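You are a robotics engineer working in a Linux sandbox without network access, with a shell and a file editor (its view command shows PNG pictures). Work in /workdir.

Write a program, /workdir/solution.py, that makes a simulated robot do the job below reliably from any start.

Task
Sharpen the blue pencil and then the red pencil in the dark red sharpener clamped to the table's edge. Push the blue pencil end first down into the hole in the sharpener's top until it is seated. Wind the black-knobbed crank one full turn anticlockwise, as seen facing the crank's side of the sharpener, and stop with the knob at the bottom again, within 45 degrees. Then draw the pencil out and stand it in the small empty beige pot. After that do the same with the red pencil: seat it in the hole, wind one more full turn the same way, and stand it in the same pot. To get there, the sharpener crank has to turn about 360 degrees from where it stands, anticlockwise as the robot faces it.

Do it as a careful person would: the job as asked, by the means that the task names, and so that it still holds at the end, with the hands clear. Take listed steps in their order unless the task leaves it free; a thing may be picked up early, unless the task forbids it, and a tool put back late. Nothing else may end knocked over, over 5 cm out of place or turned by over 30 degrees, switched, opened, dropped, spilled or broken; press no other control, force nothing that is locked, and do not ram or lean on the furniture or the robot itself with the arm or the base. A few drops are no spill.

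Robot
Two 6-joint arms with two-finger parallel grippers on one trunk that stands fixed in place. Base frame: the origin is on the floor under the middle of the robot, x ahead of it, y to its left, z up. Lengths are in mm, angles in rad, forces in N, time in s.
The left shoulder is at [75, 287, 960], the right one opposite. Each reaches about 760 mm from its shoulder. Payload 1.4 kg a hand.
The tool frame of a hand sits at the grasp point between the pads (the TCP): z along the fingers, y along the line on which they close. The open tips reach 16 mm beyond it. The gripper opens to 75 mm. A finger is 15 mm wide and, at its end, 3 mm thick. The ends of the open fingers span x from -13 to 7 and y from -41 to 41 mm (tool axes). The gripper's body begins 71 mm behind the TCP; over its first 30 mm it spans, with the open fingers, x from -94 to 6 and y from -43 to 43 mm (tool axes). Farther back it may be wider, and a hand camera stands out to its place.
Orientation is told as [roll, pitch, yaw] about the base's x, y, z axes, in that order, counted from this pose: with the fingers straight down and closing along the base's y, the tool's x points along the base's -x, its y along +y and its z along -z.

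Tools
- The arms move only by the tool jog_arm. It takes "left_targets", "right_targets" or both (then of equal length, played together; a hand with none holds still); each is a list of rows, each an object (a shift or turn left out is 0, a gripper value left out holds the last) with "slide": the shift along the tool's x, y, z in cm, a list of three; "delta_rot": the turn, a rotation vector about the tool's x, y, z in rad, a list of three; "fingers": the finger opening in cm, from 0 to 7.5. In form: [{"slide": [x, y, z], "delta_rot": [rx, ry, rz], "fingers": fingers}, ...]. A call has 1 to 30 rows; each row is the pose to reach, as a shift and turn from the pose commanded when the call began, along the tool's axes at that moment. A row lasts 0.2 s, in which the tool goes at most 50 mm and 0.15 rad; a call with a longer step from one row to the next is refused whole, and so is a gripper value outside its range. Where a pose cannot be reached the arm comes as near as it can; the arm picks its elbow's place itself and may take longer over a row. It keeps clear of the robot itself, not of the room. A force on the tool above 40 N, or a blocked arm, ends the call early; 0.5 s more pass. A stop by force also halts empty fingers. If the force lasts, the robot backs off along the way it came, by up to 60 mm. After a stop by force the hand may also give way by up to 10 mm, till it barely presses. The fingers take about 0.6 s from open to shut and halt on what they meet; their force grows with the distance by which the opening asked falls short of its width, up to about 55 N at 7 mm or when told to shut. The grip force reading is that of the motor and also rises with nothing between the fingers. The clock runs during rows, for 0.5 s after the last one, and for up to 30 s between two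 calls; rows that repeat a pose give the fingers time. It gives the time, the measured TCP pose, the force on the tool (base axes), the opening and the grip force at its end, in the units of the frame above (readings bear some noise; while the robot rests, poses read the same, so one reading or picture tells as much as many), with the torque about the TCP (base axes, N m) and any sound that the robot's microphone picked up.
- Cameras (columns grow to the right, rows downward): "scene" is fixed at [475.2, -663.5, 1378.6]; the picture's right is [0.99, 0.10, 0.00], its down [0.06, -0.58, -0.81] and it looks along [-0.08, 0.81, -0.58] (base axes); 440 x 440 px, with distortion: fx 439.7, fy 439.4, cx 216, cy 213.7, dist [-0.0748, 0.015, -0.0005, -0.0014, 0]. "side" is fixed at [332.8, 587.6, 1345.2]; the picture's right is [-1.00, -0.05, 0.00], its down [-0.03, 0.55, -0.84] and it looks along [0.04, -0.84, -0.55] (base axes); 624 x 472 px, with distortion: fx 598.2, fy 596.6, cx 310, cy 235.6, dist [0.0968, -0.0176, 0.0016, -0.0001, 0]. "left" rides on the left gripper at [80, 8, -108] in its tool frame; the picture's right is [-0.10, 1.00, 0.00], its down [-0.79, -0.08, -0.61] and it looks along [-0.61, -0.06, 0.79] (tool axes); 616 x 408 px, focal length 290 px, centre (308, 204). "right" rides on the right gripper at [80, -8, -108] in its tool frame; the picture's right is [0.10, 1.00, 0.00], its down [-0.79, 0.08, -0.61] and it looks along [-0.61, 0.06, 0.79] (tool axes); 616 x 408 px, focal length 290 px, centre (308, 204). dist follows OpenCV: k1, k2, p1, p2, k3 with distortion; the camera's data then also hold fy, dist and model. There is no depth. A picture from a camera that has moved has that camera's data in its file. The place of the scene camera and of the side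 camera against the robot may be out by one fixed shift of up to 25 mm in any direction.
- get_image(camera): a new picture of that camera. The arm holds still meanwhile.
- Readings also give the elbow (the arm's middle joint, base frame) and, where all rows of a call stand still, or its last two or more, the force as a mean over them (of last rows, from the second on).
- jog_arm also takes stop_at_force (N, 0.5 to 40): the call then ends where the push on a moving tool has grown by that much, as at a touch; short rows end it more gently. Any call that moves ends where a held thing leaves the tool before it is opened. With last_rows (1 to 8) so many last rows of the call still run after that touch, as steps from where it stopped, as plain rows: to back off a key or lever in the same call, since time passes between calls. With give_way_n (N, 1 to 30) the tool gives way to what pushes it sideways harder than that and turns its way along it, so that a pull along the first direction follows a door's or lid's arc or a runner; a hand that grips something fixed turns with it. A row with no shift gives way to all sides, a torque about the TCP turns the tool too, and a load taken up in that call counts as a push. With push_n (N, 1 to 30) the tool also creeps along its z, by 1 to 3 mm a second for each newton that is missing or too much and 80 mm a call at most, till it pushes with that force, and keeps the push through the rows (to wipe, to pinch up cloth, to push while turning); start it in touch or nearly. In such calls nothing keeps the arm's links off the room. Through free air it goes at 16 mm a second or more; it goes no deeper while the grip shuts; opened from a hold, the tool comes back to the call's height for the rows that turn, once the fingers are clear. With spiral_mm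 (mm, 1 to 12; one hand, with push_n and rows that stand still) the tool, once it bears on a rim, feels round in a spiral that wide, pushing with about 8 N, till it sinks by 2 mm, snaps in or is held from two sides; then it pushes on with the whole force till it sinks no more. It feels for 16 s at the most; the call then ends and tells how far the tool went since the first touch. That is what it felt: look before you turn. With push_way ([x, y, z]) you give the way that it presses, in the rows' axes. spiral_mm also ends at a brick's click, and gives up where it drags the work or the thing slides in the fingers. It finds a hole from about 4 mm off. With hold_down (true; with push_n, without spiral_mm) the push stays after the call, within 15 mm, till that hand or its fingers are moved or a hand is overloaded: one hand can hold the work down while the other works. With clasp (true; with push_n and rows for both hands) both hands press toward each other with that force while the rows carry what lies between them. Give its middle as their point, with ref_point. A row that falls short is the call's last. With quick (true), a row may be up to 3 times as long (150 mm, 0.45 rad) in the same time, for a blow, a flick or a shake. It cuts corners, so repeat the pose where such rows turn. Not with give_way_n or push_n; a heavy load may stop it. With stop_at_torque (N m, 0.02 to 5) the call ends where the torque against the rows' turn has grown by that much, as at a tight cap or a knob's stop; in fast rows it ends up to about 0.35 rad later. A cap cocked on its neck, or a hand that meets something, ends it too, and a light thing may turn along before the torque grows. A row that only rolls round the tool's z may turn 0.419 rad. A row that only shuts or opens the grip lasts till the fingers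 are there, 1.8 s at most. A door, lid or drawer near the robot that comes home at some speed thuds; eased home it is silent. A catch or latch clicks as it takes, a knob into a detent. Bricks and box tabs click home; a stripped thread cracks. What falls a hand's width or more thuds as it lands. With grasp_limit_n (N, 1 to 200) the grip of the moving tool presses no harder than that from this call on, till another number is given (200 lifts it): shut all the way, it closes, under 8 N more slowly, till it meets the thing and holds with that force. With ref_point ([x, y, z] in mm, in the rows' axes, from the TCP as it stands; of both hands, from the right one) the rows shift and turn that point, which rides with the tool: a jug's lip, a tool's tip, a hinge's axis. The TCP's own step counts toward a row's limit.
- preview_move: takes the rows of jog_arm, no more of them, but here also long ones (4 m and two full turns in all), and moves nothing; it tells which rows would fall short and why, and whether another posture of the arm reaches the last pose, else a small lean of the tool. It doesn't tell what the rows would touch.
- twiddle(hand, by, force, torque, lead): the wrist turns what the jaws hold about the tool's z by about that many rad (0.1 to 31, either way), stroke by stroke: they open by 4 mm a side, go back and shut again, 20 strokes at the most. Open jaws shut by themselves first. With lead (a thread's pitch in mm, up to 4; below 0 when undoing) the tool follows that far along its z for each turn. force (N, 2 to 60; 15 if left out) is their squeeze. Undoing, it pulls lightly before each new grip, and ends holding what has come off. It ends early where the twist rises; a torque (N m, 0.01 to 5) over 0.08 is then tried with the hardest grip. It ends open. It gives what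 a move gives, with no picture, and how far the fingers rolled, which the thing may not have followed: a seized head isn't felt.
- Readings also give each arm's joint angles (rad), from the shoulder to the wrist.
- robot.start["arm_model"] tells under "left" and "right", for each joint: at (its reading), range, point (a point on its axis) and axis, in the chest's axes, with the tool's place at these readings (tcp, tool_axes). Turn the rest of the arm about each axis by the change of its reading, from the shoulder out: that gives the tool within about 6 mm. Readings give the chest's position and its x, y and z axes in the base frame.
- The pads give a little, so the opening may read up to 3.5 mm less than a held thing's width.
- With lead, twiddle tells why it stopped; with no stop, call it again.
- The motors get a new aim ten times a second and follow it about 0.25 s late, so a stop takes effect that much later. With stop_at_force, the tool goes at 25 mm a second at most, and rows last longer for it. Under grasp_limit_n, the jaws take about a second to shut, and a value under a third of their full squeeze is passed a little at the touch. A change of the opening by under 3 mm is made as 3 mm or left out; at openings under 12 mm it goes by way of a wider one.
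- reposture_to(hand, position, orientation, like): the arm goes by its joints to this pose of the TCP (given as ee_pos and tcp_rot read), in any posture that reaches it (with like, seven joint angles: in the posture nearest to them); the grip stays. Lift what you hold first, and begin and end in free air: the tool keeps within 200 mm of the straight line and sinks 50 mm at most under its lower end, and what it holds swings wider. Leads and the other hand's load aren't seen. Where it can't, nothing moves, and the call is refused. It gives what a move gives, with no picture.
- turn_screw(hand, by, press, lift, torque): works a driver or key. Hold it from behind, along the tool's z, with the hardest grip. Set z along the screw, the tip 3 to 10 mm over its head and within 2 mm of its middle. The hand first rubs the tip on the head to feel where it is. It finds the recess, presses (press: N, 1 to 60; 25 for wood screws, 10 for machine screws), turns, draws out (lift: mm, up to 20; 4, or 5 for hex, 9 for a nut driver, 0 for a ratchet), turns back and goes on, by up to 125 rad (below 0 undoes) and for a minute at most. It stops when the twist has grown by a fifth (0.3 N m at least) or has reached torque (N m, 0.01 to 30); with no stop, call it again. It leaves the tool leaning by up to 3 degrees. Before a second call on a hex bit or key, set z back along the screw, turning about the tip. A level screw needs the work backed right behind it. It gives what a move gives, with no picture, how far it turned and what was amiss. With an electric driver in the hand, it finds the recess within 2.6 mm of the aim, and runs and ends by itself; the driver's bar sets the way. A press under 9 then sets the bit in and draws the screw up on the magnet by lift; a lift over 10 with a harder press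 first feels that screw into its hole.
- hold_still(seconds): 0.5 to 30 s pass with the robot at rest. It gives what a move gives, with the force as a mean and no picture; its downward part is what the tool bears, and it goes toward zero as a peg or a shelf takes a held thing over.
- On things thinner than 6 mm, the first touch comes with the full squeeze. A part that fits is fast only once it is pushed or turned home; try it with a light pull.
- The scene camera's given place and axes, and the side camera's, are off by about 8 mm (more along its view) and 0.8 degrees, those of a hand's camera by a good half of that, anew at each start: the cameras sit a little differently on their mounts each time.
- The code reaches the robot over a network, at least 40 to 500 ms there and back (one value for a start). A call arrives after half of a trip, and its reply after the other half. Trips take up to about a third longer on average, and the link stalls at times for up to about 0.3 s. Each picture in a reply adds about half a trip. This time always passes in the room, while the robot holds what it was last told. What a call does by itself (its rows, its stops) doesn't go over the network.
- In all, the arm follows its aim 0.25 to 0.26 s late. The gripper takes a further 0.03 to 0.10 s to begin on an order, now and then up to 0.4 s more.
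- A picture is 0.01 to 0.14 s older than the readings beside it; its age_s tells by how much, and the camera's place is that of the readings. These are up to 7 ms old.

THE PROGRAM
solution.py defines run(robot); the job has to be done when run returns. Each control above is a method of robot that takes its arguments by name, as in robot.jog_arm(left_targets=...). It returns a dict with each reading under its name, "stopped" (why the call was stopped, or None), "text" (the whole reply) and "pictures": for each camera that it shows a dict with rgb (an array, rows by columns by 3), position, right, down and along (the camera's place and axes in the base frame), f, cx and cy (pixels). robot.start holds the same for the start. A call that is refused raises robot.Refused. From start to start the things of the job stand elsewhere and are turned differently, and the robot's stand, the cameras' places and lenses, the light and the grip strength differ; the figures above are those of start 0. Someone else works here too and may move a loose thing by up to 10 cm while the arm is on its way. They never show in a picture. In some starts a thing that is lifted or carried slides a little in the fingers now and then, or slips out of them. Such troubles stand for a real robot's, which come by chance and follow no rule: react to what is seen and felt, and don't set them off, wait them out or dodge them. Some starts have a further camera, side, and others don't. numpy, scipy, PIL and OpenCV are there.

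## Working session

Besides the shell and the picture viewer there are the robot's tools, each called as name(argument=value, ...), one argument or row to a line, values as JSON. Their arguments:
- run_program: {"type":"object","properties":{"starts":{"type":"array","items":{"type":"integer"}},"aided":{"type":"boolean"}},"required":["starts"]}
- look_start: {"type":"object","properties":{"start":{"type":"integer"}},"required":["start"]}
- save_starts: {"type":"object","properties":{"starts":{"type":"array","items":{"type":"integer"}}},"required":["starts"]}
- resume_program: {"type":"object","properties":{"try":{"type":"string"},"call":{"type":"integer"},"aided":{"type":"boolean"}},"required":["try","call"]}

Start 0 reads:
clock: 0.0
left_ee_pos: [249.9, 108.5, 1021.1]
left_tcp_rot: [-0.007, 0.002, -0.007]
left_wrist_force: [0.9, 0.5, -0.2]
left_wrist_torque: [-0.01, -0.01, -0.01]
left_grip_width: 74.9
left_grasp_force: 0.0
left_joint angles: [0.684, 0.122, 0.0, 1.531, 1.485, 1.566, 0.677]
left_elbow: [100.9, 267.1, 1222.0]
right_ee_pos: [251.0, -110.1, 1021.3]
right_tcp_rot: [0.0, -0.009, 0.0]
right_wrist_force: [0.2, -0.4, -0.7]
right_wrist_torque: [0.0, 0.01, -0.02]
right_grip_width: 74.9
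right_grasp_force: 0.1
right_joint angles: [0.682, 0.12, 0.0, 1.531, 1.484, 1.576, 0.682]
right_elbow: [100.1, -267.0, 1221.9]
chest position: [0.0, -0.0, 960.2]
chest axes: [[1.0, -0.0004, 0.0], [0.0004, 1.0, 0.0], [0.0, 0.0, 1.0]]
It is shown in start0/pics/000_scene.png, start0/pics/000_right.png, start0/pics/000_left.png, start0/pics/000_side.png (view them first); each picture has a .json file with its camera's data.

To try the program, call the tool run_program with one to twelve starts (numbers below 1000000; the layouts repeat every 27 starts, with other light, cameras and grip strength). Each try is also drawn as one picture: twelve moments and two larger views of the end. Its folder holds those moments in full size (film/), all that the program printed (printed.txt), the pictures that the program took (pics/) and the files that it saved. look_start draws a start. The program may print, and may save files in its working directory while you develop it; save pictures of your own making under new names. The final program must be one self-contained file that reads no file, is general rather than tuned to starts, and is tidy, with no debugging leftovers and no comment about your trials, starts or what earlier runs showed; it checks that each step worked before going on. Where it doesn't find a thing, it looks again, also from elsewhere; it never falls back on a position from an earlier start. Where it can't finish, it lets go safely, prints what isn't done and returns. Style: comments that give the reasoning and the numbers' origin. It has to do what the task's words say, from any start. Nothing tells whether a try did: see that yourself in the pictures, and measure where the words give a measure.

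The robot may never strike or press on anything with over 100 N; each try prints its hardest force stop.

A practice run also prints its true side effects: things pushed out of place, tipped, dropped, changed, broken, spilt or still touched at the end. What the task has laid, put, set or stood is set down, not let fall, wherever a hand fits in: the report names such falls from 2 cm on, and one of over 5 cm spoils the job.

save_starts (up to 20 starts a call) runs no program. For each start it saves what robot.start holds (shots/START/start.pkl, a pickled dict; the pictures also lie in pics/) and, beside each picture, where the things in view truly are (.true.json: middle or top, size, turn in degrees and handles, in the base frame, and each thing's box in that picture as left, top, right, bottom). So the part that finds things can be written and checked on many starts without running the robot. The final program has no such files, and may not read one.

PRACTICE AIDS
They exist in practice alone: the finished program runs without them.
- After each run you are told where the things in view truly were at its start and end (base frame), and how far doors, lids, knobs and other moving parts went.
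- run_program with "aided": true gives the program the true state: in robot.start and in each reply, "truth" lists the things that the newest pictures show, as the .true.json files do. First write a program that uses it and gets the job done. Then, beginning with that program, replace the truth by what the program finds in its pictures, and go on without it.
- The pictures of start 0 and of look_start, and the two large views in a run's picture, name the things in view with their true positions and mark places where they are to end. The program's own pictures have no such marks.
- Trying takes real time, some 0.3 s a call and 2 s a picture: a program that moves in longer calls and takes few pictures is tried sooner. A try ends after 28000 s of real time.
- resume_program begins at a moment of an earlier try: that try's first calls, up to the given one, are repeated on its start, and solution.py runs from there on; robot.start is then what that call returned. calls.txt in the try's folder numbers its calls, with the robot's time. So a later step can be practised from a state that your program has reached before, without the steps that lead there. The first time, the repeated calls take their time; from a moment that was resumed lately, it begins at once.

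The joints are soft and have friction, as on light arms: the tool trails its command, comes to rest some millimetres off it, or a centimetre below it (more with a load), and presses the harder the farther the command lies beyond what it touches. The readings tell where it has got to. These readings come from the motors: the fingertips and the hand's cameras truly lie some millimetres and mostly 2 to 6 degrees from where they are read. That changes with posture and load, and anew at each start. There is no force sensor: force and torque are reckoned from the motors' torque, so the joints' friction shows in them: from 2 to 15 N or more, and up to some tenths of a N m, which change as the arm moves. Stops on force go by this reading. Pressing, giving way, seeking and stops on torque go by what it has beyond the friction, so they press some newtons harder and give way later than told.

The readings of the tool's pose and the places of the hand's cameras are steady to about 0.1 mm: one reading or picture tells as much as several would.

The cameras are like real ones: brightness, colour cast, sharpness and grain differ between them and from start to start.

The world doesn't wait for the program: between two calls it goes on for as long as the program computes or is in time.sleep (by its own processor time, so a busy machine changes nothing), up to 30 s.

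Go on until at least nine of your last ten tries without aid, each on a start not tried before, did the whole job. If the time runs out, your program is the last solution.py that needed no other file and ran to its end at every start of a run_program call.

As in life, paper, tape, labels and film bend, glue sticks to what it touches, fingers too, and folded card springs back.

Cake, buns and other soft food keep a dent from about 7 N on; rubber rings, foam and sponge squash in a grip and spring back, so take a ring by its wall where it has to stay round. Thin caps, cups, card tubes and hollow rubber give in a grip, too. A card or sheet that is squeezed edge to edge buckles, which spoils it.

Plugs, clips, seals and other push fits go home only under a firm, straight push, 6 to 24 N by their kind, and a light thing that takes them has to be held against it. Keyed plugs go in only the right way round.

```bash
cd /workdir; ls -laR . | head -50; for f in start0/pics/*.json; do echo $f; cat $f; echo; done; nproc; free -g; python3 -c "import cv2, scipy, numpy; print(cv2.__version__, scipy.__version__, numpy.__version__)"; python3 --version
```

```text
.:
total 16
drwxr-xr-x  4 agent agent 4096 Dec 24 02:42 .
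drwxr-xr-x 22 root  root  4096 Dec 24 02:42 ..
drwxr-xr-x  2 agent agent 4096 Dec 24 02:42 pics
drwxr-xr-x  3 agent agent 4096 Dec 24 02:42 start0

./pics:
total 8
drwxr-xr-x 2 agent agent 4096 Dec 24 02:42 .
drwxr-xr-x 4 agent agent 4096 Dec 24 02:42 ..

./start0:
total 12
drwxr-xr-x 3 agent agent 4096 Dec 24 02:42 .
drwxr-xr-x 4 agent agent 4096 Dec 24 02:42 ..
drwxr-xr-x 2 agent agent 4096 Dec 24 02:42 pics

./start0/pics:
total 1480
drwxr-xr-x 2 agent agent   4096 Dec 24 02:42 .
drwxr-xr-x 3 agent agent   4096 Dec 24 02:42 ..
-rw-r--r-- 1 agent agent    195 Jan  1  1970 000_left.json
-rw-r--r-- 1 agent agent 380035 Jan  1  1970 000_left.png
-rw-r--r-- 1 agent agent    197 Jan  1  1970 000_right.json
-rw-r--r-- 1 agent agent 417197 Jan  1  1970 000_right.png
-rw-r--r-- 1 agent agent    274 Jan  1  1970 000_scene.json
-rw-r--r-- 1 agent agent 258148 Jan  1  1970 000_scene.png
-rw-r--r-- 1 agent agent    274 Jan  1  1970 000_side.json
-rw-r--r-- 1 agent agent 427401 Jan  1  1970 000_side.png
start0/pics/000_left.json
{"position": [169.9, 118.5, 1129.1], "right": [0.1032, 0.9947, -0.005], "down": [0.787, -0.0786, 0.6119], "along": [0.6082, -0.067, -0.7909], "f": 289.5, "cx": 308.0, "cy": 204.0, "age_s": 0.026}
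start0/pics/000_right.json
{"position": [171.2, -117.7, 1128.5], "right": [-0.0987, 0.9951, 0.0008], "down": [0.7807, 0.0769, 0.6201], "along": [0.6171, 0.0618, -0.7845], "f": 289.5, "cx": 308.0, "cy": 204.0, "age_s": 0.033}
start0/pics/000_scene.json
{"position": [475.2, -663.5, 1378.6], "right": [0.9947, 0.1024, 0.0], "down": [0.0598, -0.5806, -0.812], "along": [-0.0831, 0.8077, -0.5837], "f": 439.7, "cx": 216.0, "cy": 213.7, "fy": 439.4, "dist": [-0.0748, 0.015, -0.0005, -0.0014, 0], "model": "radial", "age_s": 0.036}
start0/pics/000_side.json
{"position": [332.8, 587.6, 1345.2], "right": [-0.9989, -0.0478, 0.0], "down": [-0.0262, 0.5475, -0.8364], "along": [0.04, -0.8354, -0.5481], "f": 598.2, "cx": 310.0, "cy": 235.6, "fy": 596.6, "dist": [0.0968, -0.0176, 0.0016, -0.0001, 0], "model": "radial", "age_s": 0.023}
2
               total        used        free      shared  buff/cache   available
Mem:               3           0           3           0           0           3
Swap:              0           0           0
4.12.0 1.16.1 2.3.5
Python 3.13.15
```

View /workdir/start0/pics/000_scene.png

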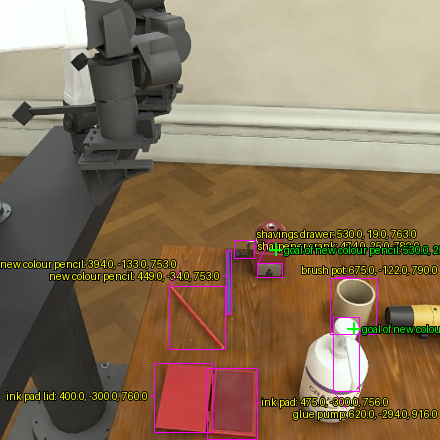

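View /workdir/start0/pics/000_right.png

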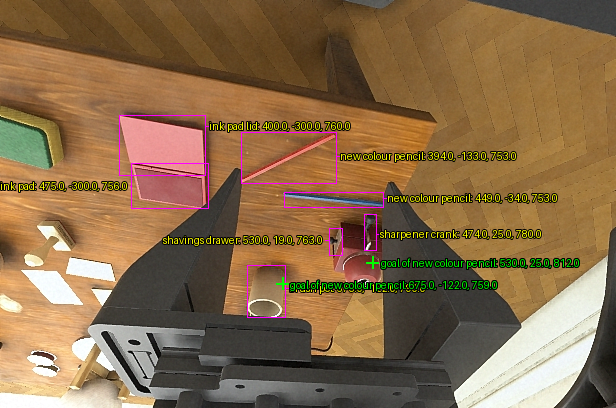

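View /workdir/start0/pics/000_left.png

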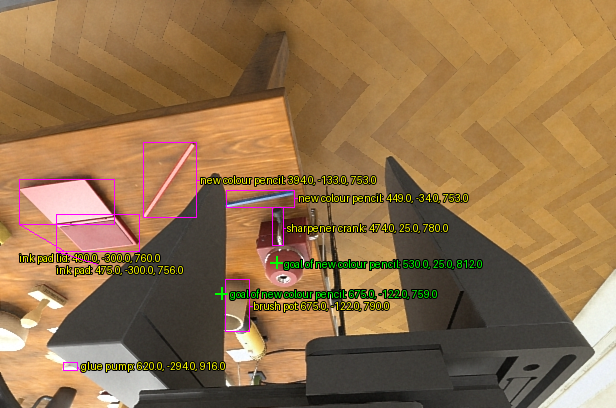

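View /workdir/start0/pics/000_side.png

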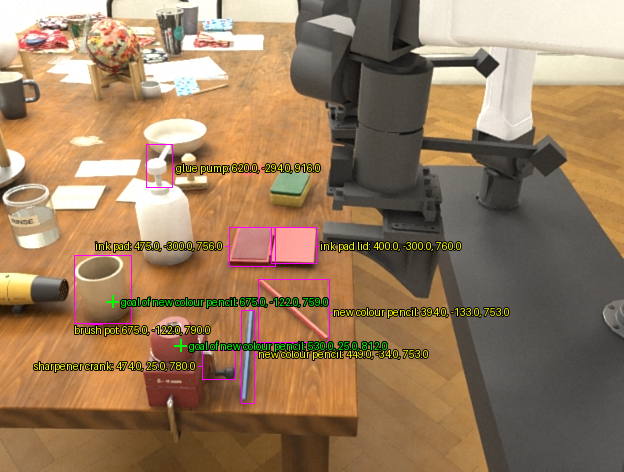

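save_starts(
  starts=[0,1,2,3,4,5,6,7,8,9,10,11,12,13,14,15,16,17,18,19],
)

```text
shots/0: start.pkl, pics/000_scene.true.json, pics/000_right.true.json, pics/000_left.true.json, pics/000_side.true.json
shots/1: start.pkl, pics/000_scene.true.json, pics/000_right.true.json, pics/000_left.true.json, pics/000_side.true.json
shots/2: start.pkl, pics/000_scene.true.json, pics/000_right.true.json, pics/000_left.true.json, pics/000_side.true.json
shots/3: start.pkl, pics/000_scene.true.json, pics/000_right.true.json, pics/000_left.true.json, pics/000_side.true.json
shots/4: start.pkl, pics/000_scene.true.json, pics/000_right.true.json, pics/000_left.true.json, pics/000_side.true.json
shots/5: start.pkl, pics/000_scene.true.json, pics/000_right.true.json, pics/000_left.true.json, pics/000_side.true.json
shots/6: start.pkl, pics/000_scene.true.json, pics/000_right.true.json, pics/000_left.true.json, pics/000_side.true.json
shots/7: start.pkl, pics/000_scene.true.json, pics/000_right.true.json, pics/000_left.true.json, pics/000_side.true.json
shots/8: start.pkl, pics/000_scene.true.json, pics/000_right.true.json, pics/000_left.true.json, pics/000_side.true.json
shots/9: start.pkl, pics/000_scene.true.json, pics/000_right.true.json, pics/000_left.true.json, pics/000_side.true.json
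shots/10: start.pkl, pics/000_scene.true.json, pics/000_right.true.json, pics/000_left.true.json, pics/000_side.true.json
shots/11: start.pkl, pics/000_scene.true.json, pics/000_right.true.json, pics/000_left.true.json, pics/000_side.true.json
shots/12: start.pkl, pics/000_scene.true.json, pics/000_right.true.json, pics/000_left.true.json, pics/000_side.true.json
shots/13: start.pkl, pics/000_scene.true.json, pics/000_right.true.json, pics/000_left.true.json, pics/000_side.true.json
shots/14: start.pkl, pics/000_scene.true.json, pics/000_right.true.json, pics/000_left.true.json, pics/000_side.true.json
shots/15: start.pkl, pics/000_scene.true.json, pics/000_right.true.json, pics/000_left.true.json, pics/000_side.true.json
shots/16: start.pkl, pics/000_scene.true.json, pics/000_right.true.json, pics/000_left.true.json, pics/000_side.true.json
shots/17: start.pkl, pics/000_scene.true.json, pics/000_right.true.json, pics/000_left.true.json, pics/000_side.true.json
shots/18: start.pkl, pics/000_scene.true.json, pics/000_right.true.json, pics/000_left.true.json, pics/000_side.true.json
shots/19: start.pkl, pics/000_scene.true.json, pics/000_right.true.json, pics/000_left.true.json, pics/000_side.true.json
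```

```bash
cd /workdir; ls -R shots/0; for f in shots/0/pics/*.true.json; do echo $f; cat $f; echo; done; python3 -c "
import pickle
d=pickle.load(open('shots/0/start.pkl','rb'))
for k,v in d.items():
    if k=='pictures':
        for c,p in v.items():
            print(c,{a:(b if a!='rgb' else b.shape) for a,b in p.items()})
    else: print(k,':',v)
"
```

```text
shots/0:
pics
start.pkl

shots/0/pics:
000_left.json
000_left.png
000_left.true.json
000_right.json
000_right.png
000_right.true.json
000_scene.json
000_scene.png
000_scene.true.json
000_side.json
000_side.png
000_side.true.json
shots/0/pics/000_left.true.json
{"time_s": 0.0, "things": [{"name": "new colour pencil", "centre": [449.0, -34.0, 753.0], "size": [7.0, 8.0, 175.0], "yaw": -146.0, "tilt": 90, "foot_top_z": [750.0, 757.0], "box": [226, 190, 294, 207]}, {"name": "sharpener hole", "top": [530.0, 25.0, 812.0], "size": [11.0, 11.0], "yaw": 180.0}, {"name": "sharpener crank", "centre": [474.0, 25.0, 780.0], "handles": [[462.0, 25.0, 772.0]], "moves": "turns", "axis": [-1.0, 0.0, 0.0], "pivot": [497.0, 25.0, 808.0], "now": 0.0, "shut_open": [-7200.0, 7200.0], "box": [272, 207, 283, 245]}, {"name": "brush pot", "centre": [675.0, -122.0, 790.0], "size": [66.0, 66.0, 80.0], "yaw": -64.0, "tilt": 0, "foot_top_z": [750.0, 830.0], "box": [225, 279, 249, 331]}, {"name": "new colour pencil", "centre": [394.0, -133.0, 753.0], "size": [7.0, 8.0, 175.0], "yaw": -59.0, "tilt": 90, "foot_top_z": [750.0, 757.0], "box": [143, 142, 196, 217]}, {"name": "ink pad lid", "centre": [400.0, -300.0, 760.0], "handles": [[364.0, -300.0, 760.0]], "moves": "turns", "axis": [0.0, -1.0, 0.0], "pivot": [438.0, -300.0, 762.0], "now": 180.0, "shut_open": [0.0, 180.0], "box": [19, 179, 114, 224]}, {"name": "shavings drawer", "centre": [530.0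, 19.0, 763.0], "handles": [[530.0, -25.0, 768.0]], "moves": "slides", "axis": [0.0, -1.0, 0.0], "now": 0.0, "shut_open": [0.0, 50.0]}, {"name": "ink pad", "centre": [475.0, -300.0, 756.0], "size": [70.0, 110.0, 12.0], "yaw": 180.0, "tilt": 0, "foot_top_z": [750.0, 762.0], "box": [56, 214, 139, 251]}, {"name": "glue pump", "centre": [620.0, -294.0, 916.0], "handles": [[620.0, -280.0, 927.0]], "moves": "slides", "axis": [0.0, 0.0, -1.0], "now": -0.0, "shut_open": [0.0, 13.0], "box": [63, 362, 77, 370]}]}
shots/0/pics/000_right.true.json
{"time_s": 0.0, "things": [{"name": "new colour pencil", "centre": [449.0, -34.0, 753.0], "size": [7.0, 8.0, 175.0], "yaw": -146.0, "tilt": 90, "foot_top_z": [750.0, 757.0], "box": [284, 192, 383, 207]}, {"name": "sharpener hole", "top": [530.0, 25.0, 812.0], "size": [11.0, 11.0], "yaw": 180.0}, {"name": "sharpener crank", "centre": [474.0, 25.0, 780.0], "handles": [[462.0, 25.0, 772.0]], "moves": "turns", "axis": [-1.0, 0.0, 0.0], "pivot": [497.0, 25.0, 808.0], "now": 0.0, "shut_open": [-7200.0, 7200.0], "box": [364, 214, 376, 250]}, {"name": "brush pot", "centre": [675.0, -122.0, 790.0], "size": [66.0, 66.0, 80.0], "yaw": -64.0, "tilt": 0, "foot_top_z": [750.0, 830.0], "box": [247, 265, 285, 317]}, {"name": "new colour pencil", "centre": [394.0, -133.0, 753.0], "size": [7.0, 8.0, 175.0], "yaw": -59.0, "tilt": 90, "foot_top_z": [750.0, 757.0], "box": [241, 132, 336, 183]}, {"name": "ink pad lid", "centre": [400.0, -300.0, 760.0], "handles": [[364.0, -300.0, 760.0]], "moves": "turns", "axis": [0.0, -1.0, 0.0], "pivot": [438.0, -300.0, 762.0], "now": 180.0, "shut_open": [0.0, 180.0], "box": [119, 115, 205, 175]}, {"name": "shavings drawer", "centre": [530.0, 19.0, 763.0], "handles": [[530.0, -25.0, 768.0]], "moves": "slides", "axis": [0.0,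 -1.0, 0.0], "now": 0.0, "shut_open": [0.0, 50.0], "box": [329, 228, 342, 255]}, {"name": "ink pad", "centre": [475.0, -300.0, 756.0], "size": [70.0, 110.0, 12.0], "yaw": 180.0, "tilt": 0, "foot_top_z": [750.0, 762.0], "box": [131, 163, 208, 208]}, {"name": "glue pump", "centre": [620.0, -294.0, 916.0], "handles": [[620.0, -280.0, 927.0]], "moves": "slides", "axis": [0.0, 0.0, -1.0], "now": -0.0, "shut_open": [0.0, 13.0]}]}
shots/0/pics/000_scene.true.json
{"time_s": 0.0, "things": [{"name": "new colour pencil", "centre": [449.0, -34.0, 753.0], "size": [7.0, 8.0, 175.0], "yaw": -146.0, "tilt": 90, "foot_top_z": [750.0, 757.0], "box": [226, 250, 231, 314]}, {"name": "sharpener hole", "top": [530.0, 25.0, 812.0], "size": [11.0, 11.0], "yaw": 180.0}, {"name": "sharpener crank", "centre": [474.0, 25.0, 780.0], "handles": [[462.0, 25.0, 772.0]], "moves": "turns", "axis": [-1.0, 0.0, 0.0], "pivot": [497.0, 25.0, 808.0], "now": 0.0, "shut_open": [-7200.0, 7200.0], "box": [234, 240, 254, 258]}, {"name": "brush pot", "centre": [675.0, -122.0, 790.0], "size": [66.0, 66.0, 80.0], "yaw": -64.0, "tilt": 0, "foot_top_z": [750.0, 830.0], "box": [330, 278, 376, 334]}, {"name": "new colour pencil", "centre": [394.0, -133.0, 753.0], "size": [7.0, 8.0, 175.0], "yaw": -59.0, "tilt": 90, "foot_top_z": [750.0, 757.0], "box": [169, 286, 225, 349]}, {"name": "ink pad lid", "centre": [400.0, -300.0, 760.0], "handles": [[364.0, -300.0, 760.0]], "moves": "turns", "axis": [0.0, -1.0, 0.0], "pivot": [438.0, -300.0, 762.0], "now": 180.0, "shut_open": [0.0, 180.0], "box": [154, 363, 212, 432]}, {"name": "shavings drawer", "centre": [530.0, 19.0, 763.0], "handles": [[530.0, -25.0, 768.0]], "moves": "slides", "axis": [0.0, -1.0, 0.0], "now": 0.0, "shut_open": [0.0, 50.0], "box": [257, 263, 282, 277]}, {"name":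 "ink pad", "centre": [475.0, -300.0, 756.0], "size": [70.0, 110.0, 12.0], "yaw": 180.0, "tilt": 0, "foot_top_z": [750.0, 762.0], "box": [207, 368, 257, 439]}, {"name": "glue pump", "centre": [620.0, -294.0, 916.0], "handles": [[620.0, -280.0, 927.0]], "moves": "slides", "axis": [0.0, 0.0, -1.0], "now": -0.0, "shut_open": [0.0, 13.0], "box": [333, 317, 359, 391]}]}
shots/0/pics/000_side.true.json
{"time_s": 0.0, "things": [{"name": "new colour pencil", "centre": [449.0, -34.0, 753.0], "size": [7.0, 8.0, 175.0], "yaw": -146.0, "tilt": 90, "foot_top_z": [750.0, 757.0], "box": [241, 310, 254, 403]}, {"name": "sharpener hole", "top": [530.0, 25.0, 812.0], "size": [11.0, 11.0], "yaw": 180.0}, {"name": "sharpener crank", "centre": [474.0, 25.0, 780.0], "handles": [[462.0, 25.0, 772.0]], "moves": "turns", "axis": [-1.0, 0.0, 0.0], "pivot": [497.0, 25.0, 808.0], "now": 0.0, "shut_open": [-7200.0, 7200.0], "box": [202, 350, 235, 379]}, {"name": "brush pot", "centre": [675.0, -122.0, 790.0], "size": [66.0, 66.0, 80.0], "yaw": -64.0, "tilt": 0, "foot_top_z": [750.0, 830.0], "box": [74, 255, 131, 323]}, {"name": "new colour pencil", "centre": [394.0, -133.0, 753.0], "size": [7.0, 8.0, 175.0], "yaw": -59.0, "tilt": 90, "foot_top_z": [750.0, 757.0], "box": [258, 279, 329, 342]}, {"name": "ink pad lid", "centre": [400.0, -300.0, 760.0], "handles": [[364.0, -300.0, 760.0]], "moves": "turns", "axis": [0.0, -1.0, 0.0], "pivot": [438.0, -300.0, 762.0], "now": 180.0, "shut_open": [0.0, 180.0], "box": [271, 227, 316, 263]}, {"name": "shavings drawer", "centre": [530.0, 19.0, 763.0], "handles": [[530.0, -25.0, 768.0]], "moves": "slides", "axis": [0.0, -1.0, 0.0], "now": 0.0, "shut_open": [0.0, 50.0]}, {"name": "ink pad", "centre": [475.0, -300.0, 756.0], "size": [70.0, 110.0, 12.0], "yaw": 180.0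, "tilt": 0, "foot_top_z": [750.0, 762.0], "box": [229, 227, 275, 266]}, {"name": "glue pump", "centre": [620.0, -294.0, 916.0], "handles": [[620.0, -280.0, 927.0]], "moves": "slides", "axis": [0.0, 0.0, -1.0], "now": -0.0, "shut_open": [0.0, 13.0], "box": [146, 144, 172, 187]}]}
stopped : None
text : clock: 0.0
left_ee_pos: [249.9, 108.5, 1021.1]
left_tcp_rot: [-0.007, 0.002, -0.007]
left_wrist_force: [0.9, 0.5, -0.2]
left_wrist_torque: [-0.01, -0.01, -0.01]
left_grip_width: 74.9
left_grasp_force: 0.0
left_joint angles: [0.684, 0.122, 0.0, 1.531, 1.485, 1.566, 0.677]
left_elbow: [100.9, 267.1, 1222.0]
right_ee_pos: [251.0, -110.1, 1021.3]
right_tcp_rot: [0.0, -0.009, 0.0]
right_wrist_force: [0.2, -0.4, -0.7]
right_wrist_torque: [0.0, 0.01, -0.02]
right_grip_width: 74.9
right_grasp_force: 0.1
right_joint angles: [0.682, 0.12, 0.0, 1.531, 1.484, 1.576, 0.682]
right_elbow: [100.1, -267.0, 1221.9]
chest position: [0.0, -0.0, 960.2]
chest axes: [[1.0, -0.0004, 0.0], [0.0004, 1.0, 0.0], [0.0, 0.0, 1.0]]
clock : 0.0
left_ee_pos : [249.9, 108.5, 1021.1]
left_tcp_rot : [-0.007, 0.002, -0.007]
left_wrist_force : [0.9, 0.5, -0.2]
left_wrist_torque : [-0.01, -0.01, -0.01]
left_grip_width : 74.9
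left_grasp_force : 0.0
left_joint angles : [0.684, 0.122, 0.0, 1.531, 1.485, 1.566, 0.677]
left_elbow : [100.9, 267.1, 1222.0]
right_ee_pos : [251.0, -110.1, 1021.3]
right_tcp_rot : [0.0, -0.009, 0.0]
right_wrist_force : [0.2, -0.4, -0.7]
right_wrist_torque : [0.0, 0.01, -0.02]
right_grip_width : 74.9
right_grasp_force : 0.1
right_joint angles : [0.682, 0.12, 0.0, 1.531, 1.484, 1.576, 0.682]
right_elbow : [100.1, -267.0, 1221.9]
chest position : [0.0, -0.0, 960.2]
chest axes : [[1.0, -0.0004, 0.0], [0.0004, 1.0, 0.0], [0.0, 0.0, 1.0]]
scene {'position': array([ 475.2, -663.5, 1378.6]), 'right': array([0.9947, 0.1024, 0.    ]), 'down': array([ 0.0598, -0.5806, -0.812 ]), 'along': array([-0.0831,  0.8077, -0.5837]), 'f': 439.7, 'cx': 216.0, 'cy': 213.7, 'fy': 439.4, 'dist': array([-0.0748,  0.015 , -0.0005, -0.0014,  0.    ]), 'model': 'radial', 'age_s': 0.036, 'rgb': (440, 440, 3)}
right {'position': array([ 171.2, -117.7, 1128.5]), 'right': array([-9.870e-02,  9.951e-01,  8.000e-04]), 'down': array([0.7807, 0.0769, 0.6201]), 'along': array([ 0.6171,  0.0618, -0.7845]), 'f': 289.5, 'cx': 308.0, 'cy': 204.0, 'age_s': 0.033, 'rgb': (408, 616, 3)}
left {'position': array([ 169.9,  118.5, 1129.1]), 'right': array([ 0.1032,  0.9947, -0.005 ]), 'down': array([ 0.787 , -0.0786,  0.6119]), 'along': array([ 0.6082, -0.067 , -0.7909]), 'f': 289.5, 'cx': 308.0, 'cy': 204.0, 'age_s': 0.026, 'rgb': (408, 616, 3)}
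side {'position': array([ 332.8,  587.6, 1345.2]), 'right': array([-0.9989, -0.0478,  0.    ]), 'down': array([-0.0262,  0.5475, -0.8364]), 'along': array([ 0.04  , -0.8354, -0.5481]), 'f': 598.2, 'cx': 310.0, 'cy': 235.6, 'fy': 596.6, 'dist': array([ 0.0968, -0.0176,  0.0016, -0.0001,  0.    ]), 'model': 'radial', 'age_s': 0.023, 'rgb': (472, 624, 3)}
arm_model : {'left': {'at': [0.68365, 0.1227, 0.0, 1.531, 1.4851, 1.56486, 0.67736], 'range': [[-2.58309, 3.01942], [-1.53589, 2.05949], [0.0, 0.0], [0.03491, 3.05433], [-1.53589, 1.53589], [0.03491, 3.10669], [-2.05949, 2.05949]], 'point': [[60.0, 300.0, -40.9], [75.5, 287.3, 0.0], [75.5, 287.3, 0.0], [100.5, 266.9, 262.0], [293.7, 109.6, 301.5], [324.5, 84.5, 227.6], [293.8, 109.2, 192.2]], 'axis': [[0.0, 0.0, -1.0], [0.6316, 0.7753, 0.0], [0.0, 0.0, 0.0], [0.6316, 0.7753, 0.0], [0.6316, 0.7753, 0.0], [0.7753, -0.6316, 0.0028], [0.0016, 0.0064, 1.0]], 'slides': [False, False, False, False, False, False, False], 'tcp': [249.6, 108.7, 61.3], 'tool_axes': [[-1.0, 0.0062, 0.0015], [0.0062, 1.0, -0.0064], [-0.0016, -0.0064, -1.0]]}, 'right': {'at': [0.68242, 0.12043, 0.0, 1.53135, 1.48283, 1.57656, 0.68173], 'range': [[-2.58309, 3.01942], [-1.53589, 2.05949], [0.0, 0.0], [0.03491, 3.05433], [-1.53589, 1.53589], [0.03491, 3.10669], [-2.05949, 2.05949]], 'point': [[60.0, -300.0, -40.9], [75.5, -287.4, 0.0], [75.5, -287.4, 0.0], [100.1, -267.4, 262.1], [293.4, -110.3, 302.1], [324.5, -85.1, 228.4], [294.1, -110.0, 192.8]], 'axis': [[0.0, 0.0, 1.0], [-0.6307, 0.7761, 0.0], [0.0, 0.0, 0.0], [-0.6307, 0.7761, 0.0], [-0.6307, 0.7761, 0.0], [-0.776, -0.6306, -0.0071], [0.0092, 0.0, -1.0]], 'slides': [False, False, False, False, False, False, False], 'tcp': [251.3, -110.0, 61.4], 'tool_axes': [[-1.0, -0.0007, -0.0092], [-0.0007, 1.0,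 0.0], [0.0092, 0.0, -1.0]]}}
```

save_starts(
  starts=[20,21,22,23,24,25,26,27,28,29,30,31,32,33,34,35,36,37,38,39],
)

```text
shots/20: start.pkl, pics/000_scene.true.json, pics/000_right.true.json, pics/000_left.true.json, pics/000_side.true.json
shots/21: start.pkl, pics/000_scene.true.json, pics/000_right.true.json, pics/000_left.true.json, pics/000_side.true.json
shots/22: start.pkl, pics/000_scene.true.json, pics/000_right.true.json, pics/000_left.true.json, pics/000_side.true.json
shots/23: start.pkl, pics/000_scene.true.json, pics/000_right.true.json, pics/000_left.true.json, pics/000_side.true.json
shots/24: start.pkl, pics/000_scene.true.json, pics/000_right.true.json, pics/000_left.true.json, pics/000_side.true.json
shots/25: start.pkl, pics/000_scene.true.json, pics/000_right.true.json, pics/000_left.true.json, pics/000_side.true.json
shots/26: start.pkl, pics/000_scene.true.json, pics/000_right.true.json, pics/000_left.true.json, pics/000_side.true.json
shots/27: start.pkl, pics/000_scene.true.json, pics/000_right.true.json, pics/000_left.true.json, pics/000_side.true.json
shots/28: start.pkl, pics/000_scene.true.json, pics/000_right.true.json, pics/000_left.true.json, pics/000_side.true.json
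shots/29: start.pkl, pics/000_scene.true.json, pics/000_right.true.json, pics/000_left.true.json, pics/000_side.true.json
shots/30: start.pkl, pics/000_scene.true.json, pics/000_right.true.json, pics/000_left.true.json, pics/000_side.true.json
shots/31: start.pkl, pics/000_scene.true.json, pics/000_right.true.json, pics/000_left.true.json, pics/000_side.true.json
shots/32: start.pkl, pics/000_scene.true.json, pics/000_right.true.json, pics/000_left.true.json, pics/000_side.true.json
shots/33: start.pkl, pics/000_scene.true.json, pics/000_right.true.json, pics/000_left.true.json, pics/000_side.true.json
shots/34: start.pkl, pics/000_scene.true.json, pics/000_right.true.json, pics/000_left.true.json, pics/000_side.true.json
shots/35: start.pkl, pics/000_scene.true.json, pics/000_right.true.json, pics/000_left.true.json, pics/000_side.true.json
shots/36: start.pkl, pics/000_scene.true.json, pics/000_right.true.json, pics/000_left.true.json, pics/000_side.true.json
shots/37: start.pkl, pics/000_scene.true.json, pics/000_right.true.json, pics/000_left.true.json, pics/000_side.true.json
shots/38: start.pkl, pics/000_scene.true.json, pics/000_right.true.json, pics/000_left.true.json, pics/000_side.true.json
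shots/39: start.pkl, pics/000_scene.true.json, pics/000_right.true.json, pics/000_left.true.json, pics/000_side.true.json
```

```bash
cd /workdir; mkdir -p dev; cat > dev/summ.py <<'E'
import json,glob,pickle,numpy as np,sys
for s in range(40):
    th={}
    d=pickle.load(open(f'shots/{s}/start.pkl','rb'))
    L=[]
    for f in sorted(glob.glob(f'shots/{s}/pics/*.true.json')):
        for t in json.load(open(f))['things']:
            k=(t['name'],tuple(t.get('centre',t.get('top'))))
            th[k]=t
    out=f"{s:2d} "
    for (n,c),t in sorted(th.items()):
        if n=='new colour pencil': out+=f" P{[int(x) for x in c]} {t['yaw']:.0f}"
        if n=='sharpener hole': out+=f" H{[int(x) for x in c]} {t['yaw']:.0f}"
        if n=='sharpener crank': out+=f" K{[int(x) for x in t['handles'][0]]} ax{np.round(t['axis'],2).tolist()}"
        if n=='brush pot': out+=f" pot{[int(x) for x in c]}"
    print(out, list(d['pictures']), d['chest position'], d['left_ee_pos'])
    #print(set(k[0] for k in th))
E
python3 dev/summ.py
```

```text
 0  pot[675, -122, 790] P[394, -133, 753] -59 P[449, -34, 753] -146 K[462, 25, 772] ax[-1.0, 0.0, 0.0] H[530, 25, 812] 180 ['scene', 'right', 'left', 'side'] [0.0, -0.0, 960.2] [249.9, 108.5, 1021.1]
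 1  pot[678, 41, 790] P[394, -33, 753] -59 P[449, 66, 753] -146 K[462, 125, 772] ax[-1.0, 0.0, 0.0] H[530, 125, 812] 180 ['scene', 'right', 'left', 'side'] [-0.1, 0.1, 960.2] [316.9, 233.8, 1021.0]
 2  pot[576, 7, 790] P[344, -83, 753] -59 P[399, 16, 753] -146 K[412, 75, 772] ax[-1.0, 0.0, 0.0] H[480, 75, 812] 180 ['scene', 'right', 'left', 'side'] [0.2, -0.0, 959.9] [296.8, 150.4, 1021.6]
 3  pot[489, -133, 790] P[344, -133, 753] -59 P[399, -34, 753] -146 K[412, 25, 772] ax[-1.0, 0.0, 0.0] H[480, 25, 812] 180 ['scene', 'right', 'left', 'side'] [0.0, 0.3, 959.9] [262.9, 70.6, 1022.2]
 4  pot[685, -143, 790] P[344, -33, 753] -59 P[399, 66, 753] -146 K[412, 125, 772] ax[-1.0, 0.0, 0.0] H[480, 125, 812] 180 ['scene', 'right', 'left', 'side'] [0.0, 0.1, 960.0] [299.6, 146.5, 1022.0]
 5  pot[513, -116, 790] P[344, -133, 753] -59 P[399, -34, 753] -146 K[412, 25, 772] ax[-1.0, 0.0, 0.0] H[480, 25, 812] 180 ['scene', 'right', 'left', 'side'] [-0.0, -0.1, 960.0] [259.4, 83.3, 1021.6]
 6  pot[479, -19, 790] P[344, -83, 753] -59 P[399, 16, 753] -146 K[412, 75, 772] ax[-1.0, 0.0, 0.0] H[480, 75, 812] -180 ['scene', 'right', 'left', 'side'] [0.2, 0.0, 959.8] [248.6, 110.3, 1021.8]
 7  pot[599, 1, 790] P[344, -83, 753] -59 P[399, 16, 753] -146 K[412, 75, 772] ax[-1.0, 0.0, 0.0] H[480, 75, 812] -180 ['scene', 'right', 'left', 'side'] [0.1, 0.1, 960.1] [288.7, 164.2, 1021.2]
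 8  pot[629, -39, 790] P[344, -33, 753] -59 P[399, 66, 753] -146 K[412, 125, 772] ax[-1.0, 0.0, 0.0] H[480, 125, 812] -180 ['scene', 'right', 'left', 'side'] [-0.1, -0.1, 960.0] [285.7, 176.5, 1020.9]
 9  pot[575, 12, 790] P[344, -33, 753] -59 P[399, 66, 753] -146 K[412, 125, 772] ax[-1.0, 0.0, 0.0] H[480, 125, 812] 180 ['scene', 'right', 'left', 'side'] [-0.0, 0.0, 960.0] [285.3, 170.9, 1021.3]
10  pot[592, -110, 790] P[344, -83, 753] -59 P[399, 16, 753] -146 K[412, 75, 772] ax[-1.0, 0.0, 0.0] H[480, 75, 812] -180 ['scene', 'right', 'left', 'side'] [0.3, -0.2, 960.1] [295.7, 155.1, 1022.4]
11  pot[577, -185, 790] P[344, -133, 753] -59 P[399, -34, 753] -146 K[412, 25, 772] ax[-1.0, 0.0, 0.0] H[480, 25, 812] 180 ['scene', 'right', 'left', 'side'] [0.0, 0.1, 960.1] [260.7, 84.0, 1021.3]
12  pot[628, 23, 790] P[344, -33, 753] -59 P[399, 66, 753] -146 K[412, 125, 772] ax[-1.0, 0.0, 0.0] H[480, 125, 812] 180 ['scene', 'right', 'left', 'side'] [-0.1, 0.2, 960.1] [281.6, 181.9, 1021.0]
13  pot[469, -103, 790] P[344, -83, 753] -59 P[399, 16, 753] -146 K[412, 75, 772] ax[-1.0, 0.0, 0.0] H[480, 75, 812] 180 ['scene', 'right', 'left', 'side'] [0.2, -0.1, 959.9] [247.8, 112.3, 1021.1]
14  pot[618, -75, 790] P[344, -83, 753] -59 P[399, 16, 753] -146 K[412, 75, 772] ax[-1.0, 0.0, 0.0] H[480, 75, 812] 180 ['scene', 'right', 'left', 'side'] [0.1, -0.1, 960.1] [253.8, 97.8, 1021.9]
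15  pot[561, -168, 790] P[344, -133, 753] -59 P[399, -34, 753] -146 K[412, 25, 772] ax[-1.0, 0.0, 0.0] H[480, 25, 812] 180 ['scene', 'right', 'left', 'side'] [0.1, -0.1, 959.9] [262.4, 71.3, 1021.7]
16  pot[620, -122, 790] P[394, -83, 753] -59 P[449, 16, 753] -146 K[462, 75, 772] ax[-1.0, 0.0, 0.0] H[530, 75, 812] 180 ['scene', 'right', 'left', 'side'] [0.1, 0.1, 960.0] [250.2, 110.6, 1020.5]
17  pot[577, -53, 790] P[394, -33, 753] -59 P[449, 66, 753] -146 K[462, 125, 772] ax[-1.0, 0.0, 0.0] H[530, 125, 812] 180 ['scene', 'right', 'left', 'side'] [-0.0, 0.1, 960.0] [291.9, 164.0, 1021.1]
18  pot[540, -44, 790] P[344, -83, 753] -59 P[399, 16, 753] -146 K[412, 75, 772] ax[-1.0, 0.0, 0.0] H[480, 75, 812] 180 ['scene', 'right', 'left', 'side'] [-0.0, 0.2, 960.0] [254.8, 95.3, 1021.2]
19  pot[470, -178, 790] P[344, -133, 753] -59 P[399, -34, 753] -146 K[412, 25, 772] ax[-1.0, 0.0, 0.0] H[480, 25, 812] 180 ['scene', 'right', 'left', 'side'] [-0.1, -0.0, 960.0] [259.0, 82.4, 1022.1]
20  pot[622, -37, 790] P[344, -83, 753] -59 P[399, 16, 753] -146 K[412, 75, 772] ax[-1.0, 0.0, 0.0] H[480, 75, 812] -180 ['scene', 'right', 'left', 'side'] [0.1, 0.1, 960.0] [287.5, 167.7, 1021.3]
21  pot[675, -114, 790] P[344, -33, 753] -59 P[399, 66, 753] -146 K[412, 125, 772] ax[-1.0, 0.0, 0.0] H[480, 125, 812] -180 ['scene', 'right', 'left', 'side'] [-0.1, 0.1, 960.0] [301.2, 141.9, 1021.9]
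22  pot[693, 5, 790] P[344, -83, 753] -59 P[399, 16, 753] -146 K[412, 75, 772] ax[-1.0, 0.0, 0.0] H[480, 75, 812] 180 ['scene', 'right', 'left', 'side'] [-0.2, -0.0, 959.9] [250.1, 111.9, 1020.8]
23  pot[579, -11, 790] P[344, -83, 753] -59 P[399, 16, 753] -146 K[412, 75, 772] ax[-1.0, 0.0, 0.0] H[480, 75, 812] -180 ['scene', 'right', 'left', 'side'] [-0.0, 0.0, 959.8] [284.1, 173.0, 1021.2]
24  pot[493, -151, 790] P[344, -133, 753] -59 P[399, -34, 753] -146 K[412, 25, 772] ax[-1.0, 0.0, 0.0] H[480, 25, 812] 180 ['scene', 'right', 'left', 'side'] [0.3, 0.0, 960.0] [255.5, 98.0, 1021.4]
25  pot[631, -54, 790] P[344, -133, 753] -59 P[399, -34, 753] -146 K[412, 25, 772] ax[-1.0, 0.0, 0.0] H[480, 25, 812] 180 ['scene', 'right', 'left', 'side'] [0.1, 0.1, 959.9] [252.5, 105.7, 1021.1]
26  pot[646, -44, 790] P[394, -83, 753] -59 P[449, 16, 753] -146 K[462, 75, 772] ax[-1.0, 0.0, 0.0] H[530, 75, 812] 180 ['scene', 'right', 'left', 'side'] [0.1, -0.1, 959.9] [298.9, 150.6, 1021.4]
27  pot[675, -122, 790] P[394, -133, 753] -59 P[449, -34, 753] -146 K[462, 25, 772] ax[-1.0, 0.0, 0.0] H[530, 25, 812] 180 ['scene', 'right', 'left', 'side'] [0.2, 0.1, 960.1] [250.9, 107.1, 1021.4]
28  pot[678, 41, 790] P[394, -33, 753] -59 P[449, 66, 753] -146 K[462, 125, 772] ax[-1.0, 0.0, 0.0] H[530, 125, 812] 180 ['scene', 'right', 'left', 'side'] [-0.0, -0.1, 959.9] [319.9, 229.5, 1021.0]
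29  pot[576, 7, 790] P[344, -83, 753] -59 P[399, 16, 753] -146 K[412, 75, 772] ax[-1.0, 0.0, 0.0] H[480, 75, 812] 180 ['scene', 'right', 'left', 'side'] [-0.2, 0.1, 959.9] [251.9, 103.2, 1021.4]
30  pot[489, -133, 790] P[344, -133, 753] -59 P[399, -34, 753] -146 K[412, 25, 772] ax[-1.0, 0.0, 0.0] H[480, 25, 812] 180 ['scene', 'right', 'left', 'side'] [0.0, 0.1, 960.1] [255.4, 99.4, 1021.3]
31  pot[685, -143, 790] P[344, -33, 753] -59 P[399, 66, 753] -146 K[412, 125, 772] ax[-1.0, 0.0, 0.0] H[480, 125, 812] -180 ['scene', 'right', 'left', 'side'] [-0.0, -0.0, 959.9] [284.8, 173.6, 1021.6]
32  pot[513, -116, 790] P[344, -133, 753] -59 P[399, -34, 753] -146 K[412, 25, 772] ax[-1.0, 0.0, 0.0] H[480, 25, 812] 180 ['scene', 'right', 'left', 'side'] [-0.0, -0.2, 960.1] [260.1, 86.2, 1021.6]
33  pot[479, -19, 790] P[344, -83, 753] -59 P[399, 16, 753] -146 K[412, 75, 772] ax[-1.0, 0.0, 0.0] H[480, 75, 812] 180 ['scene', 'right', 'left', 'side'] [-0.0, 0.0, 959.9] [301.6, 140.3, 1022.0]
34  pot[599, 1, 790] P[344, -83, 753] -59 P[399, 16, 753] -146 K[412, 75, 772] ax[-1.0, 0.0, 0.0] H[480, 75, 812] 180 ['scene', 'right', 'left', 'side'] [-0.0, 0.0, 959.9] [250.8, 110.2, 1020.8]
35  pot[629, -39, 790] P[344, -33, 753] -59 P[399, 66, 753] -146 K[412, 125, 772] ax[-1.0, 0.0, 0.0] H[480, 125, 812] 180 ['scene', 'right', 'left', 'side'] [0.0, -0.0, 960.0] [285.9, 175.1, 1021.2]
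36  pot[575, 12, 790] P[344, -33, 753] -59 P[399, 66, 753] -146 K[412, 125, 772] ax[-1.0, 0.0, 0.0] H[480, 125, 812] 180 ['scene', 'right', 'left', 'side'] [0.1, -0.0, 960.0] [273.0, 192.9, 1020.4]
37  pot[592, -110, 790] P[344, -83, 753] -59 P[399, 16, 753] -146 K[412, 75, 772] ax[-1.0, 0.0, 0.0] H[480, 75, 812] 180 ['scene', 'right', 'left', 'side'] [-0.0, 0.1, 959.9] [245.3, 114.8, 1021.3]
38  pot[577, -185, 790] P[344, -133, 753] -59 P[399, -34, 753] -146 K[412, 25, 772] ax[-1.0, 0.0, 0.0] H[480, 25, 812] 180 ['scene', 'right', 'left', 'side'] [0.0, -0.2, 959.9] [262.6, 70.1, 1022.0]
39  pot[628, 23, 790] P[344, -33, 753] -59 P[399, 66, 753] -146 K[412, 125, 772] ax[-1.0, 0.0, 0.0] H[480, 125, 812] 180 ['scene', 'right', 'left', 'side'] [-0.0, 0.3, 959.9] [313.6, 241.2, 1021.1]
```

```bash
cd /workdir; cat > dev/mont.py <<'E'
import sys,pickle,numpy as np,cv2
cam=sys.argv[1]; ss=eval(sys.argv[2]); cols=int(sys.argv[3]); out=sys.argv[4]
ims=[]
for s in ss:
    d=pickle.load(open(f'shots/{s}/start.pkl','rb'))
    im=d['pictures'][cam]['rgb'][:,:,::-1].copy()
    cv2.putText(im,str(s),(5,25),0,0.8,(0,255,255),2)
    ims.append(im)
H=max(i.shape[0] for i in ims);W=max(i.shape[1] for i in ims)
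rows=(len(ims)+cols-1)//cols
M=np.zeros((rows*H,cols*W,3),np.uint8)
for k,i in enumerate(ims):
    M[k//cols*H:k//cols*H+i.shape[0],k%cols*W:k%cols*W+i.shape[1]]=i
cv2.imwrite(out,M)
E
python3 dev/mont.py scene "range(12)" 4 dev/m_scene.png; python3 dev/mont.py right "range(9)" 3 dev/m_right.png;python3 dev/mont.py side "range(9)" 3 dev/m_side.png
```

```text
(no output)
```

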